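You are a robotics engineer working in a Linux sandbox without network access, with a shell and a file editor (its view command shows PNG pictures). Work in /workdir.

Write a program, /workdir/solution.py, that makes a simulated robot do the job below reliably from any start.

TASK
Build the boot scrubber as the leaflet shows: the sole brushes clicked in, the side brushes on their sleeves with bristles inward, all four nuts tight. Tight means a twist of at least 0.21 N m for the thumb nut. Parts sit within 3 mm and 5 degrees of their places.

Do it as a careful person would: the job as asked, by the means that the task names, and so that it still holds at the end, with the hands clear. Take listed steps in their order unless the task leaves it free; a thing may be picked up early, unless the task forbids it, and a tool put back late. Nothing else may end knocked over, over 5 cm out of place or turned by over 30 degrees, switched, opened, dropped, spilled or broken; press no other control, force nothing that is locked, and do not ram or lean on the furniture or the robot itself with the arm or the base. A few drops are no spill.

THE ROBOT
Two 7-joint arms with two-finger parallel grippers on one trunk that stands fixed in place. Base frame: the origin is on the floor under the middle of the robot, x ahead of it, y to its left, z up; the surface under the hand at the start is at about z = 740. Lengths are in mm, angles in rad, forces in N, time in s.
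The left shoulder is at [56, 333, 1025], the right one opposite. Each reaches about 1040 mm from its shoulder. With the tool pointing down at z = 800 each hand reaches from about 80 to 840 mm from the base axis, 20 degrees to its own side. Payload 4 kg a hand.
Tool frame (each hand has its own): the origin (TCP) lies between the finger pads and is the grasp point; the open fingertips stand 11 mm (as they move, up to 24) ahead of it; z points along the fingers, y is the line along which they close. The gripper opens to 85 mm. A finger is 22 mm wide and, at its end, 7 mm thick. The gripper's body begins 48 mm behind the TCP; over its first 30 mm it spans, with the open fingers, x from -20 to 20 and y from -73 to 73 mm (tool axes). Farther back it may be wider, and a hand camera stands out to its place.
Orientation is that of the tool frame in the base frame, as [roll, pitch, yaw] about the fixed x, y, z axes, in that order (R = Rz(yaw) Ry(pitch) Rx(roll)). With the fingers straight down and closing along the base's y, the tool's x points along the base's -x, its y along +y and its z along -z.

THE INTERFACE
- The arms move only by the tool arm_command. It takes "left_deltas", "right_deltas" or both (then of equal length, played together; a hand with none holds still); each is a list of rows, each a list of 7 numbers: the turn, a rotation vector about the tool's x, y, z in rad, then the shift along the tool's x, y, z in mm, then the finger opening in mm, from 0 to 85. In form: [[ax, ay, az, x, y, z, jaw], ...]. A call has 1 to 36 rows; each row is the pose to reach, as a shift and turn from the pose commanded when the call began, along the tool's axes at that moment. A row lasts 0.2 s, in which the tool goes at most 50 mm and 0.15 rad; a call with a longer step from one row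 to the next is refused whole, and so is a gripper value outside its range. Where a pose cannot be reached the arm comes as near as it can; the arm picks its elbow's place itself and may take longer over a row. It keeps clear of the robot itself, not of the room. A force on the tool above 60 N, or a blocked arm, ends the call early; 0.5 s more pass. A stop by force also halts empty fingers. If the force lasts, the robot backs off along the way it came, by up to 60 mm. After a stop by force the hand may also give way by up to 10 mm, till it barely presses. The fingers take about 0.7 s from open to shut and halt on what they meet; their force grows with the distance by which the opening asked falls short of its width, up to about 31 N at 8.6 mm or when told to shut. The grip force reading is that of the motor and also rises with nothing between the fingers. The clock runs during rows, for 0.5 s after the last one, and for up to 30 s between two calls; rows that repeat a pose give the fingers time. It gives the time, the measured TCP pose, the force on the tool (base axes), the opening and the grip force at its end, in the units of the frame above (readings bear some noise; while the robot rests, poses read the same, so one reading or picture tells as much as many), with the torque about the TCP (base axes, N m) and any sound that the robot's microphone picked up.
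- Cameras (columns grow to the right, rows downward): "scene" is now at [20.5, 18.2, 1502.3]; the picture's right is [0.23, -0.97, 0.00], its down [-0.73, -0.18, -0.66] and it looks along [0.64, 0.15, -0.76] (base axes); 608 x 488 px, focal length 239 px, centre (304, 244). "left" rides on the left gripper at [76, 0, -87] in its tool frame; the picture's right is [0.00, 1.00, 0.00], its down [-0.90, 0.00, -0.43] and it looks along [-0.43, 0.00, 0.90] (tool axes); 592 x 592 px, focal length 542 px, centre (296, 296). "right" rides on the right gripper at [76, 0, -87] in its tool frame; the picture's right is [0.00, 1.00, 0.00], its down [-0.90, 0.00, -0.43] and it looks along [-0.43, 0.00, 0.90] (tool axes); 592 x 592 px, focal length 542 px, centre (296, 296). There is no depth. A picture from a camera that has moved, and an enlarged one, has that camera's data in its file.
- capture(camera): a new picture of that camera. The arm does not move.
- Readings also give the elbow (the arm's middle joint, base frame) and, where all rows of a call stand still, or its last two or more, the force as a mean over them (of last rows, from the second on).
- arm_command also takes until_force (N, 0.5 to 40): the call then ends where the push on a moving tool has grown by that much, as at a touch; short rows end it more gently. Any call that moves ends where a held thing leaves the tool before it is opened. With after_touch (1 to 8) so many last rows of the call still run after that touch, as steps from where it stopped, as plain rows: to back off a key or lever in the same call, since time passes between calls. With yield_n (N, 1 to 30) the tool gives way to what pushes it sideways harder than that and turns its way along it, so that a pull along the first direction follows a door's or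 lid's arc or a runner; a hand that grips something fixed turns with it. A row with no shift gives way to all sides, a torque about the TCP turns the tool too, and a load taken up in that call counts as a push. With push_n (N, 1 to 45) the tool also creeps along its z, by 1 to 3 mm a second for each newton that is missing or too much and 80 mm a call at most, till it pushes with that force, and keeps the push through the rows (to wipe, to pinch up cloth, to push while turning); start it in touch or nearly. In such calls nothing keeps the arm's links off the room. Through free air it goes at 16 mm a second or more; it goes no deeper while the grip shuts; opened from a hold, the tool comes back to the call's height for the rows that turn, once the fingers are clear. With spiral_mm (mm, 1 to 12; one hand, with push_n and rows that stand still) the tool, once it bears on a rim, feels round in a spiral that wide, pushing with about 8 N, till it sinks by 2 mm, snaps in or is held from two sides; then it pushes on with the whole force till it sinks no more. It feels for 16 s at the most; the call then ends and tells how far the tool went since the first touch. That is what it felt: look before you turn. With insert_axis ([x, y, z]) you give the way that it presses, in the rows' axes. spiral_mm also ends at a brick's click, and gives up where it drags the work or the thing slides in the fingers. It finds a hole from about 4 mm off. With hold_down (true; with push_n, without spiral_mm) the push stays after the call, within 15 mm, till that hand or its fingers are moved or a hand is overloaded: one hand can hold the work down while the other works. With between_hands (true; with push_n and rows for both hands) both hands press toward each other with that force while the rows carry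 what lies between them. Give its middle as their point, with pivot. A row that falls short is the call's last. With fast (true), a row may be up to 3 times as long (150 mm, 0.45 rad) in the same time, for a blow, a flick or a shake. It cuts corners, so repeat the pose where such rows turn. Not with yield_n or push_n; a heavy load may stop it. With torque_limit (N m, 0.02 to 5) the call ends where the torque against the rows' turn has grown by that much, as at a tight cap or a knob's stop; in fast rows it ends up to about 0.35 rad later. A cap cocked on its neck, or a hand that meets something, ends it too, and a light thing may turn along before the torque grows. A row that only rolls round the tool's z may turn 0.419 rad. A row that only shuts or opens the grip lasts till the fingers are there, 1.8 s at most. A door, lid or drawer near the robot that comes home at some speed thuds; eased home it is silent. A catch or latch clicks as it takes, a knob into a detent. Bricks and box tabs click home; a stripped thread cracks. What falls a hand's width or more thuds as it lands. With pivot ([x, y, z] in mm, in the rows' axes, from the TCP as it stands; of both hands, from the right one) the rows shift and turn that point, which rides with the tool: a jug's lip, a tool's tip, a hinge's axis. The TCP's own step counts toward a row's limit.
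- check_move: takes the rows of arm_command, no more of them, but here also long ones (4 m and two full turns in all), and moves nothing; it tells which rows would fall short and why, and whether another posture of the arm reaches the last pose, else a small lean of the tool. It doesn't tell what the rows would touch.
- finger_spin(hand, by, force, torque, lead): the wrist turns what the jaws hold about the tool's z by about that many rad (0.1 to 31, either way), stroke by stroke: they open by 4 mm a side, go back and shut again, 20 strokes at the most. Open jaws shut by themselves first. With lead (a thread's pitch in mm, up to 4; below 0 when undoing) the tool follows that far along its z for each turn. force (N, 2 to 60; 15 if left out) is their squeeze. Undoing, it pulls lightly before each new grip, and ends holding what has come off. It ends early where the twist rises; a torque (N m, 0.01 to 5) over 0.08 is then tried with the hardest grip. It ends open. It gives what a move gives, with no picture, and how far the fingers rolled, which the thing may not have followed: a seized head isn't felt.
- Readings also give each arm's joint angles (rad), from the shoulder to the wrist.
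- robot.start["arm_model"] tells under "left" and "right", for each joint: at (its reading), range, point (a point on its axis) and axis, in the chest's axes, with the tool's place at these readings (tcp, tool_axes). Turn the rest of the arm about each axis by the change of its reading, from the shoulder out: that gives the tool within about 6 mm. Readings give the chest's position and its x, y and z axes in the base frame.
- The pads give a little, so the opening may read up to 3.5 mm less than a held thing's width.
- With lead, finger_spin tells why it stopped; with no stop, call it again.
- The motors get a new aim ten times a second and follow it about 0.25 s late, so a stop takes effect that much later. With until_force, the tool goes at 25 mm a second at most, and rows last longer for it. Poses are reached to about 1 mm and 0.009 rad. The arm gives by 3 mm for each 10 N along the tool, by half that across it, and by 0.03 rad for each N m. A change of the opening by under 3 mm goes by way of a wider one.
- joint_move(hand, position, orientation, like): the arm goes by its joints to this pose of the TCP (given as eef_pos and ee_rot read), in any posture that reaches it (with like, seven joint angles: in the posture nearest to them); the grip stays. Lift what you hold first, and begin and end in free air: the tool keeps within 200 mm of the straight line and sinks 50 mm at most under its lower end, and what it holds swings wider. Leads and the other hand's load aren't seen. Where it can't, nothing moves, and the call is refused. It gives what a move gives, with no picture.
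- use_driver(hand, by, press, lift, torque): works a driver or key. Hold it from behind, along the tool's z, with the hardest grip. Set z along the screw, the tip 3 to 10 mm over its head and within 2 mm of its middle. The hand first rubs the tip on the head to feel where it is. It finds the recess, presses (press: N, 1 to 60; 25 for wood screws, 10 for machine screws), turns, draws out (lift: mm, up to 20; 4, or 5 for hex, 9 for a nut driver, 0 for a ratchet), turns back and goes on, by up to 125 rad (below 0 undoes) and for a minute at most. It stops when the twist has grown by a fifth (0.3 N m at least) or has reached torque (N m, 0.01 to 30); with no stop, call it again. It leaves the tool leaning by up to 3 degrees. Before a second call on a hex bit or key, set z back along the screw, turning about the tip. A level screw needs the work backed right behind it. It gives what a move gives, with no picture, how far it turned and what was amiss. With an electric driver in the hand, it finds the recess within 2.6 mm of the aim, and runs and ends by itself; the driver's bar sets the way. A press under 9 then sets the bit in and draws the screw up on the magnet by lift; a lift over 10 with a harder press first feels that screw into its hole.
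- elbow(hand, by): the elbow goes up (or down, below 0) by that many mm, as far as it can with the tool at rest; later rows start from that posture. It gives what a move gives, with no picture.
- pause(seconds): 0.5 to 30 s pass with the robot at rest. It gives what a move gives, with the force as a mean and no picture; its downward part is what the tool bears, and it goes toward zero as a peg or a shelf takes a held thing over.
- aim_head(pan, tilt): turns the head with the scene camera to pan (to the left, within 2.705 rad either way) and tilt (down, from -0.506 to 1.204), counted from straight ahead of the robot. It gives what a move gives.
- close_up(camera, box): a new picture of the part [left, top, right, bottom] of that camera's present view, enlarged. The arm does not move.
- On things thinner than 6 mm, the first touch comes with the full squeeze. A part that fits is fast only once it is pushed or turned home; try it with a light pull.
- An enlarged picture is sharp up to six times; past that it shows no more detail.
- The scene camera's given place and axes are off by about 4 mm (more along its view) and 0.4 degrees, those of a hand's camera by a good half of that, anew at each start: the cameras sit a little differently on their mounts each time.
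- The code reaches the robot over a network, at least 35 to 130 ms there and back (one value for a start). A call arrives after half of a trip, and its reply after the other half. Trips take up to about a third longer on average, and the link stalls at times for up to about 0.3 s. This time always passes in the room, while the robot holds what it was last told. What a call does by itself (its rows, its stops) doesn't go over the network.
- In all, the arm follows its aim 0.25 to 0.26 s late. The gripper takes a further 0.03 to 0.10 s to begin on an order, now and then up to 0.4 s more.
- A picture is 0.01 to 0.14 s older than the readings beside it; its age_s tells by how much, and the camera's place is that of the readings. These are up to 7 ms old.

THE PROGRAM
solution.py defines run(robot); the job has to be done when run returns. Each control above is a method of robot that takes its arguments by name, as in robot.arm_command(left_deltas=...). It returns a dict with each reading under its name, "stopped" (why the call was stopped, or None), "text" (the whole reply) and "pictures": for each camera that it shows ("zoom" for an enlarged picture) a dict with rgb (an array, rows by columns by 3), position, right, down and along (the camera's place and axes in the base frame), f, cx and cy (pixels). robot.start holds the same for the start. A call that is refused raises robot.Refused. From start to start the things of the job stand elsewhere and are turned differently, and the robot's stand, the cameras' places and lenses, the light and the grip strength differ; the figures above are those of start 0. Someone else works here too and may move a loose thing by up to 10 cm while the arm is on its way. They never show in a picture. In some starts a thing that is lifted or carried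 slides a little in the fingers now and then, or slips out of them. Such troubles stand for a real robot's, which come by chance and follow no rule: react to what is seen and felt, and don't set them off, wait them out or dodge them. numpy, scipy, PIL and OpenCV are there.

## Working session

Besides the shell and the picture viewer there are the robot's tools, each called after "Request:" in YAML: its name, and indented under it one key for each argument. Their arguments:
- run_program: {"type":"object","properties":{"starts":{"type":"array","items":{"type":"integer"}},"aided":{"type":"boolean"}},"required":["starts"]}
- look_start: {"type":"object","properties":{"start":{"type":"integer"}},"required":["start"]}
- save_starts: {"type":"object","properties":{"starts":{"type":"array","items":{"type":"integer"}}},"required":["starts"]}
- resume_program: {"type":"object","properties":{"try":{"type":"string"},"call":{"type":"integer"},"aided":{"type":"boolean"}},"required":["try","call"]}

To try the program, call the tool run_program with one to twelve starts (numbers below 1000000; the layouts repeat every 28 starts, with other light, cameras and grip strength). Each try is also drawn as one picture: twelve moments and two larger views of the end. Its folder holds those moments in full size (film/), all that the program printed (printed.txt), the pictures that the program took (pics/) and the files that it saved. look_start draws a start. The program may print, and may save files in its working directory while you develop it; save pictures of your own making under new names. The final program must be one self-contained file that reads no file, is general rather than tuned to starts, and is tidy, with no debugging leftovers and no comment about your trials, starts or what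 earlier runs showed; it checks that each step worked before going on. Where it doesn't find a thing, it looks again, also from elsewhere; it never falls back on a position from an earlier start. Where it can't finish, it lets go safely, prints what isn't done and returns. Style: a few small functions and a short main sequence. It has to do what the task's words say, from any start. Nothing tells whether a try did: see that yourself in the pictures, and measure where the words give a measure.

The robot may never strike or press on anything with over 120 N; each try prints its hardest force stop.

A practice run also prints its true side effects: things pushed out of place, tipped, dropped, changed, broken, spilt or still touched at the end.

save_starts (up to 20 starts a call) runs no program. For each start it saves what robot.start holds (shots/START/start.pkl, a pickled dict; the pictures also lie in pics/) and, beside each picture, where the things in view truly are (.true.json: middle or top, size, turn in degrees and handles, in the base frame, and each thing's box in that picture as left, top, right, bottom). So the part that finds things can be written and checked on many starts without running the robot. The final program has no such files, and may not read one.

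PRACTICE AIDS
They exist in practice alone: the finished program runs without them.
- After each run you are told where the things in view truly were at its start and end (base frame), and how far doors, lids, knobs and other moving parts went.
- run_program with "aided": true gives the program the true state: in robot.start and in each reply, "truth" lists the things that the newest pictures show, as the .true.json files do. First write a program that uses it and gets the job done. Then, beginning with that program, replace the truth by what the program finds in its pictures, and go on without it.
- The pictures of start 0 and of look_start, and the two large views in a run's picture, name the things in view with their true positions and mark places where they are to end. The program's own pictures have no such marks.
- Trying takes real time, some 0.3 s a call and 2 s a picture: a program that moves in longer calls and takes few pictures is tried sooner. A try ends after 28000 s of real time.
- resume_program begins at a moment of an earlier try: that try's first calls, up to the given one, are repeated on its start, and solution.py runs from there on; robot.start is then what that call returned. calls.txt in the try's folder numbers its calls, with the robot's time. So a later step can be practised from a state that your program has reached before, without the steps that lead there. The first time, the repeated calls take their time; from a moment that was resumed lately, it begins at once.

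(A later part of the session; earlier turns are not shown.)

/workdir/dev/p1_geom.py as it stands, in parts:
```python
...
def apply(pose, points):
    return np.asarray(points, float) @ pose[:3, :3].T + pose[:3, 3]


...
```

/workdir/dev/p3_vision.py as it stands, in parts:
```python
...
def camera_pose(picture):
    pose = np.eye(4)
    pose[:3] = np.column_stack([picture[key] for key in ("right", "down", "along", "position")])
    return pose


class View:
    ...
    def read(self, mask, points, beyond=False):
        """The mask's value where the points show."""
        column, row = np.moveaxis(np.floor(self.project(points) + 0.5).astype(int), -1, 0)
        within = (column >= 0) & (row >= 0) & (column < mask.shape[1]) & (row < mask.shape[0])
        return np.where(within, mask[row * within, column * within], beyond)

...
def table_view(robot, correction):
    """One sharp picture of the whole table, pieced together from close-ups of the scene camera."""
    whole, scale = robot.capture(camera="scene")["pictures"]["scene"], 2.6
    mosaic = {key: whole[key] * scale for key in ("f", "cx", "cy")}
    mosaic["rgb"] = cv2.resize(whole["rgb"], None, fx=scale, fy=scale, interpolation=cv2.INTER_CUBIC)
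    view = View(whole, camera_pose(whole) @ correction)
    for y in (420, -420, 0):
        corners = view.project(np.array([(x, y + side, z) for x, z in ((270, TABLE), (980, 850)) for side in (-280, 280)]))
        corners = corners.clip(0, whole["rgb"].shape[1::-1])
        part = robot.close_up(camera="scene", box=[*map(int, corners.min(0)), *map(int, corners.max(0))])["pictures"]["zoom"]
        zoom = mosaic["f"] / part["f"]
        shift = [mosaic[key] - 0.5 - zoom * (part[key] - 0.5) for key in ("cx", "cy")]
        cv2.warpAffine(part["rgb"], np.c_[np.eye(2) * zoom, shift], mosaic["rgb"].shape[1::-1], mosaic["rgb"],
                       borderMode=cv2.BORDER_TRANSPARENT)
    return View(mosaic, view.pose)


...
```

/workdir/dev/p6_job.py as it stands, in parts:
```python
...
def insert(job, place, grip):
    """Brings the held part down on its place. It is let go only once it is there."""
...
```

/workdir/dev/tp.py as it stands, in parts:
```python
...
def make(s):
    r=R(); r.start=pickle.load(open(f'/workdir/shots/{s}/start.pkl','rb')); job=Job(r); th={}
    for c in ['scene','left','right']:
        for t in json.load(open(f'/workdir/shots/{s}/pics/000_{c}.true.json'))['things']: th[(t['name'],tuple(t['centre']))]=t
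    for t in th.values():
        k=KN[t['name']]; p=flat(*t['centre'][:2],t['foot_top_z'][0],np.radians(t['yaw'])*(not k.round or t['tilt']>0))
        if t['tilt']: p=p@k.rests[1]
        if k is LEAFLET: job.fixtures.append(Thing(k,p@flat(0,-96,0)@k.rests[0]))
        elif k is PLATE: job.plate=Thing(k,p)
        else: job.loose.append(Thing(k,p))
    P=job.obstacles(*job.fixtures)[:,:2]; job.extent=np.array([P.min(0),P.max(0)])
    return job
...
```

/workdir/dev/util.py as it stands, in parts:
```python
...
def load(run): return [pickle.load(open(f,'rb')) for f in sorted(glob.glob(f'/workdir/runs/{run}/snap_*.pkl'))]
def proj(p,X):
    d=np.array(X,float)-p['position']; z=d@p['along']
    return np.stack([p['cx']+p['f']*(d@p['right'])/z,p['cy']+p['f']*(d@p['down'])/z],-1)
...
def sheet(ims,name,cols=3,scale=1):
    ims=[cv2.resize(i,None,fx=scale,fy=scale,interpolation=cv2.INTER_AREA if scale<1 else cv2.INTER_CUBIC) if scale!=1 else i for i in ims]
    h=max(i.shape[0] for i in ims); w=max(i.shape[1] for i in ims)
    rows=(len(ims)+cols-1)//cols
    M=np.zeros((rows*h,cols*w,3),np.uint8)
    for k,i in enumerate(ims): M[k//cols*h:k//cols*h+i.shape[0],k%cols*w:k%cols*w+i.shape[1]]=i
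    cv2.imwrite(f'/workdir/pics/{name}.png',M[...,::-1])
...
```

```bash
cd /workdir; cat runs/012*/log.txt | sed 's/stopped in row/STOP/; s/(right hand): the force.*//'
```

```text
Y (0, 0) top [0.1 0.3 3.3] h-175.2 [-0.1 -0.2] F [-0.4, -0.2, 0.0] T [-0.01, 0.01, 0.01] w 18.7 t457
   y [  0.    0.1 -10.2] h-175.2 [-0.1 -0.2] F [-0.2, -0.4, -1.0] T [-0.04, 0.02, 0.0] w 18.7 t460
   y2 [ -0.3   0.1 -70.6] h-175.2 [-0.2 -0.2] F [0.2, -1.4, -0.6] T [-0.03, 0.03, -0.02] w 18.7 t463
   up [ 0.7 -0.5  8.7] h-175.3 [-0.1 -0.1] F [0.1, 0.0, 0.0] T [0.03, -0.02, 0.0] w 18.7 t466
Y (1.5, 0) top [2.3 1.2 4.1] h-174.9 [-0.4 -0. ] F [0.7, 0.0, 0.0] T [-0.03, 0.0, 0.01] w 18.7 t473
   y [ 1.6  1.2 -4. ] h-174.9 [-0.4 -0.2] F [-0.6, -0.2, 0.3] T [0.01, 0.06, 0.03] w 18.7 t476 STOP 11 
   up [2.4 1.3 8.2] h-174.9 [-0.4 -0. ] F [-0.5, 0.7, 0.9] T [0.0, 0.0, 0.02] w 18.7 t477
Y (0, -2) top [ 0.1 -1.4  4.8] h-175.0 [0.2 0.3] F [-0.2, 0.5, 0.1] T [0.0, -0.01, -0.02] w 18.7 t485
   y [-0.3 -1.3 -9.7] h-175.0 [0.4 0.1] F [-2.0, 2.0, 0.3] T [0.08, 0.15, 0.01] w 18.7 t488
   y2 [ -0.4  -1.1 -69.4] h-175.0 [0.3 0.1] F [-2.2, 2.1, 0.0] T [0.02, 0.06, 0.01] w 18.7 t491
   up [ 0.4 -1.8  8.5] h-175.0 [0.2 0.3] F [-0.4, 0.2, 1.2] T [0.0, -0.04, 0.0] w 18.7 t494
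Y (-3, 0) top [-2.7  0.3  3.7] h-175.1 [ 0.3 -0.3] F [-0.7, -0.6, 0.4] T [-0.03, -0.04, 0.01] w 18.7 t497
   y [-1.9 -0.7 -9.5] h-175.1 [0.2 0.1] F [2.5, 0.5, 0.4] T [0.0, -0.13, 0.01] w 18.7 t500
   y2 [ -1.7  -0.2 -69.4] h-175.1 [0.2 0. ] F [2.5, -1.1, 1.4] T [-0.03, -0.1, -0.02] w 18.7 t504
   up [-3.   0.2  7.7] h-175.1 [ 0.2 -0.1] F [-0.2, -0.1, 0.4] T [0.0, 0.01, 0.01] w 18.7 t506
Y (0, 3.5) top [0.3 3.8 4.3] h-175.1 [0.2 0. ] F [-0.9, 0.3, 0.7] T [-0.01, 0.0, 0.01] w 18.7 t508
   y [ 0.6  4.1 -4. ] h-175.1 [ 0.2 -0.1] F [-0.4, 0.2, 0.5] T [-0.02, -0.01, 0.02] w 18.7 t511 STOP 11 
   up [1.1 4.3 8.6] h-175.1 [0.2 0. ] F [0.0, 0.1, -0.1] T [-0.05, 0.03, -0.02] w 18.7 t512
S (0, 0) top [ 0.1 -0.1  3.3] h-175.1 [0.2 0. ] F [-0.6, -0.3, -0.6] T [-0.02, 0.01, -0.01] w 18.7 t514
   f [ -0.8  -1.2 -10.7] h-175.1 [ 0.2 -0.1] F [-0.2, 0.5, 0.8] T [-0.01, 0.01, 0.05] w 18.7 t517
   up [-0.9 -0.9  8.9] h-175.1 [0.2 0. ] F [0.7, -0.7, -0.8] T [-0.01, -0.03, -0.02] w 18.7 t518
S (1.5, 0) top [1.5 0.2 3.9] h-175.1 [-0.3  0. ] F [0.3, -0.6, -1.3] T [0.0, 0.0, 0.01] w 18.7 t520
   f [ 0.6  0.1 -5.5] h-175.1 [-0.3 -0.1] F [-1.1, 0.1, -0.1] T [-0.02, 0.03, 0.03] w 18.7 t523 STOP 12 
   s [ -2.   -0.5 -61.7] h-174.9 [0.2 1.8] F [0.3, 0.6, 2.7] T [-0.05, 0.16, -0.03] w 18.7 t533 the right tool went since the first touch: [-2.9, -0.7, -56.5]
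   up [-1.7 -0.1  7.1] h-174.9 [0.3 2.1] F [-1.0, -0.4, -0.8] T [0.01, 0.0, 0.0] w 18.7 t535
S (0, -2) top [ 0.4 -1.9  4.1] h-174.9 [ 0.2 -0.2] F [-0.2, 0.2, -0.4] T [0.03, 0.01, -0.01] w 18.7 t539
   f [ 0.2 -1.5 -6.1] h-174.9 [ 0.5 -0.4] F [-0.8, 1.4, -0.2] T [0.04, 0.04, -0.02] w 18.7 t542 STOP 12 
   s [ -0.3  -0.5 -82. ] h-174.8 [ 0.  -0.2] F [0.4, 0.0, -0.1] T [-0.01, -0.04, 0.0] w 18.7 t551 the right tool went since the first touch: [-0.3, 1.0, -76.2]
   up [-1.   0.2  7.8] h-174.8 [ 0.  -0.2] F [0.5, -0.2, -0.4] T [0.03, 0.04, 0.01] w 18.7 t554
S (-3, 0) top [-3.2  0.1  4. ] h-174.8 [-0.1  0.3] F [0.0, 0.3, 0.1] T [-0.02, 0.01, -0.01] w 18.7 t558
   f [-2.2 -0.2 -9.4] h-174.8 [-0.1  0.6] F [3.2, 0.3, 0.3] T [0.0, -0.12, 0.0] w 18.7 t561
   up [-3.5 -0.1  7.3] h-174.8 [-0.1  0.3] F [0.0, -0.7, -0.3] T [0.0, 0.02, -0.01] w 18.7 t562
S (0, 3.5) top [0.4 3.3 4.2] h-175.2 [-0.1 -0.1] F [0.7, -0.8, 0.1] T [0.02, -0.03, 0.0] w 18.7 t564
   f [-0.4  3.1 -3.9] h-175.2 [-0.1 -0.1] F [0.4, 0.5, 0.6] T [-0.02, 0.0, -0.01] w 18.7 t567 STOP 11 
   s [ -0.5  -0.1 -81. ] h-175.2 [-0.1 -0.1] F [-0.7, -1.2, 0.8] T [-0.01, 0.0, -0.01] w 18.7 t577 the right tool went since the first touch: [-0.2, -3.1, -77.1]
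   up [-0.8  0.5  8.1] h-175.2 [-0.1 -0.1] F [0.5, 0.3, -0.9] T [0.0, -0.02, 0.0] w 18.7 t580
```

```bash
cd /workdir && cat > dev/cmp.py <<'EOF'
"""cmp.py run: logged (non-detect) fits against the truth"""
import sys; run=sys.argv[1]; sys.argv=['x']
exec(open('/workdir/dev/ov.py').read().split("if __name__")[0])
KN={'scrubber plate':'plate','sole brush':'sole brush','spacer sleeve':'sleeve','side brush':'side brush','thumb nut':'nut'}
MID={'plate':(0,0,59.5),'sole brush':(0,0,22.5),'sleeve':(0,0,25),'side brush':(0,0,22),'nut':(0,0,8)}
F=pickle.load(open(f'/workdir/runs/{run}/fits.pkl','rb'))
for f in F:
    if f['det'] or f['kind'] not in MID or f['kind']=='plate': continue
    d=pickle.load(open(f'/workdir/runs/{run}/v{f["ids"][-1]:03d}.pkl','rb')); m=apply(f['poses'][-1],MID[f['kind']])
    T=[t for t in d['truth'] or [] if KN.get(t['name'])==f['kind']]
    if T:
        t=min(T,key=lambda t:np.linalg.norm(t['centre']-m)); print(f['kind'][:6],f['ids'],f"{f['sup']:.2f}",(m-t['centre']).round(1),t['foot_top_z'],t['tilt'],f"tcp {d['tool'][2,3]:.1f}")
EOF
python dev/cmp.py 011_start2 | grep -v "^side\|^sole" | head -32
```

```text
sleeve [31, 32] 0.94 [-0.7  0.4 -1.2] [740.0, 790.0] 0 tcp 848.4
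sleeve [33] 0.99 [-0.2 -0.3 -1.3] [874.0, 924.0] 1 tcp 933.4
sleeve [34] 0.62 [ 0.7 -0.7  0.3] [749.0, 799.0] 0 tcp 927.8
sleeve [35, 36] 0.97 [ 0.1 -0.1  0.3] [740.0, 790.0] 0 tcp 848.6
sleeve [37] 0.98 [ 0.5  0.6 -0.6] [871.0, 922.0] 1 tcp 932.2
sleeve [38] 0.59 [ 0.5 -0.   0.1] [749.0, 799.0] 0 tcp 927.5
sleeve [39, 40] 0.97 [-0.2 -0.3 -0.5] [740.0, 790.0] 0 tcp 849.7
sleeve [41] 1.00 [ 0.4  0.1 -1.1] [874.0, 924.0] 0 tcp 933.6
sleeve [42] 0.65 [-0.2 -0.4  0.1] [749.0, 799.0] 0 tcp 927.0
sleeve [43, 44] 0.96 [-0.6 -0.5 -0.8] [740.0, 790.0] 0 tcp 850.2
sleeve [45] 1.00 [-0.3  0.2 -0.6] [770.0, 820.0] 0 tcp 830.2
sleeve [46, 47] 0.97 [ 0.2 -0.7 -1.5] [740.0, 790.0] 0 tcp 849.4
sleeve [48] 0.99 [-0.9 -0.3 -1.5] [874.0, 925.0] 0 tcp 933.1
sleeve [49] 0.99 [-0.2 -0.6 -1.3] [874.0, 925.0] 0 tcp 933.1
sleeve [50] 0.61 [ 0.3 -0.4  0.2] [749.0, 799.0] 0 tcp 927.8
nut [60, 61] 0.75 [-0.5  1.2 -1.7] [740.0, 756.0] 0 tcp 820.0
nut [62] 0.68 [-1.1  0.  -1.5] [875.0, 891.0] 0 tcp 900.9
nut [63] 0.85 [-0.4 -0.6 -0.1] [850.0, 866.0] 0 tcp 1005.2
nut [64, 65] 0.73 [-0.2 -0.   0.6] [740.0, 756.0] 0 tcp 816.6
nut [66] 0.64 [ 0.2 -0.   0.1] [873.0, 889.0] 0 tcp 901.2
nut [67] 0.83 [0.1 0.  0.1] [850.0, 866.0] 0 tcp 1002.3
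nut [68, 69] 0.72 [0.7 0.2 1.2] [740.0, 756.0] 0 tcp 818.8
nut [70] 0.66 [ 0.6 -0.7 -0.3] [872.0, 888.0] 1 tcp 900.0
nut [71] 0.84 [ 0.6 -0.4  0.1] [850.0, 866.0] 0 tcp 1004.4
nut [72, 73] 0.83 [-0.4 -0.2 -0.1] [740.0, 756.0] 0 tcp 817.6
nut [74] 0.65 [ 0.7 -0.6  0.4] [769.0, 785.0] 1 tcp 797.5
nut [75, 76] 0.72 [-0.4 -0.6 -0.7] [740.0, 756.0] 0 tcp 816.9
nut [77] 0.67 [-1.  -0.1 -1.4] [874.0, 891.0] 1 tcp 900.8
nut [78] 0.82 [-0.6 -0.1 -0. ] [850.0, 866.0] 0 tcp 1003.5
nut [79] 0.88 [-0.1 -0.1 -0.4] [850.0, 866.0] 0 tcp 1003.8
nut [80] 0.91 [-0.6  0.5 -0.3] [850.0, 866.0] 0 tcp 1003.0
nut [81] 0.89 [-0.1 -0.4 -0.4] [850.0, 866.0] 0 tcp 1003.3
```

```bash
cd /workdir && cat > dev/t.py <<'EOF'
import sys,pickle,json; sys.path.insert(0,'/workdir/dev'); from util import *
ims=[]
for s in (13,18,21,24,26,6,8,9,20):
    st=pickle.load(open(f'/workdir/shots/{s}/start.pkl','rb'))
    for c in ('left','scene'):
        T=[t for t in json.load(open(f'/workdir/shots/{s}/pics/000_{c}.true.json'))['things'] if t['name']=='spacer sleeve' and (t['tilt'] or t['foot_top_z'][0]>741)]
        if T:
            t=T[0]; print(s,c,[{k:t[k] for k in ('centre','yaw','tilt','foot_top_z')} for t in T])
            p={k:(np.array(v) if isinstance(v,list) else v) for k,v in st['pictures'][c].items()}
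            u=proj(p,t['centre']); r=int(75*p['f']/np.linalg.norm(t['centre']-p['position']))
            im=cv2.resize(cv2.getRectSubPix(p['rgb'],(2*r,2*r),tuple(map(float,u))),(300,300),interpolation=cv2.INTER_CUBIC); cv2.putText(im,str(s),(4,16),0,.6,(255,0,0),2); ims.append(im); break
sheet(ims,'map',5)
EOF
python dev/t.py
```

```text
13 left [{'centre': [483.0, 525.0, 750.0], 'yaw': 177.0, 'tilt': 90, 'foot_top_z': [740.0, 759.0]}]
18 left [{'centre': [508.0, 374.0, 750.0], 'yaw': -2.0, 'tilt': 90, 'foot_top_z': [737.0, 762.0]}]
21 left [{'centre': [446.0, 477.0, 750.0], 'yaw': -1.0, 'tilt': 90, 'foot_top_z': [736.0, 763.0]}]
24 left [{'centre': [378.0, 479.0, 750.0], 'yaw': 180.0, 'tilt': 90, 'foot_top_z': [740.0, 759.0]}]
26 left [{'centre': [588.0, 277.0, 773.0], 'yaw': 122.0, 'tilt': 0, 'foot_top_z': [748.0, 798.0]}, {'centre': [481.0, 346.0, 750.0], 'yaw': -96.0, 'tilt': 90, 'foot_top_z': [736.0, 763.0]}]
6 left [{'centre': [436.0, 470.0, 773.0], 'yaw': 5.0, 'tilt': 0, 'foot_top_z': [748.0, 798.0]}]
8 left [{'centre': [589.0, 340.0, 773.0], 'yaw': -83.0, 'tilt': 0, 'foot_top_z': [748.0, 798.0]}]
9 left [{'centre': [595.0, 412.0, 773.0], 'yaw': -162.0, 'tilt': 0, 'foot_top_z': [748.0, 798.0]}]
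20 left [{'centre': [591.0, 307.0, 773.0], 'yaw': -98.0, 'tilt': 0, 'foot_top_z': [748.0, 798.0]}, {'centre': [520.0, 307.0, 773.0], 'yaw': -6.0, 'tilt': 0, 'foot_top_z': [748.0, 798.0]}]
```

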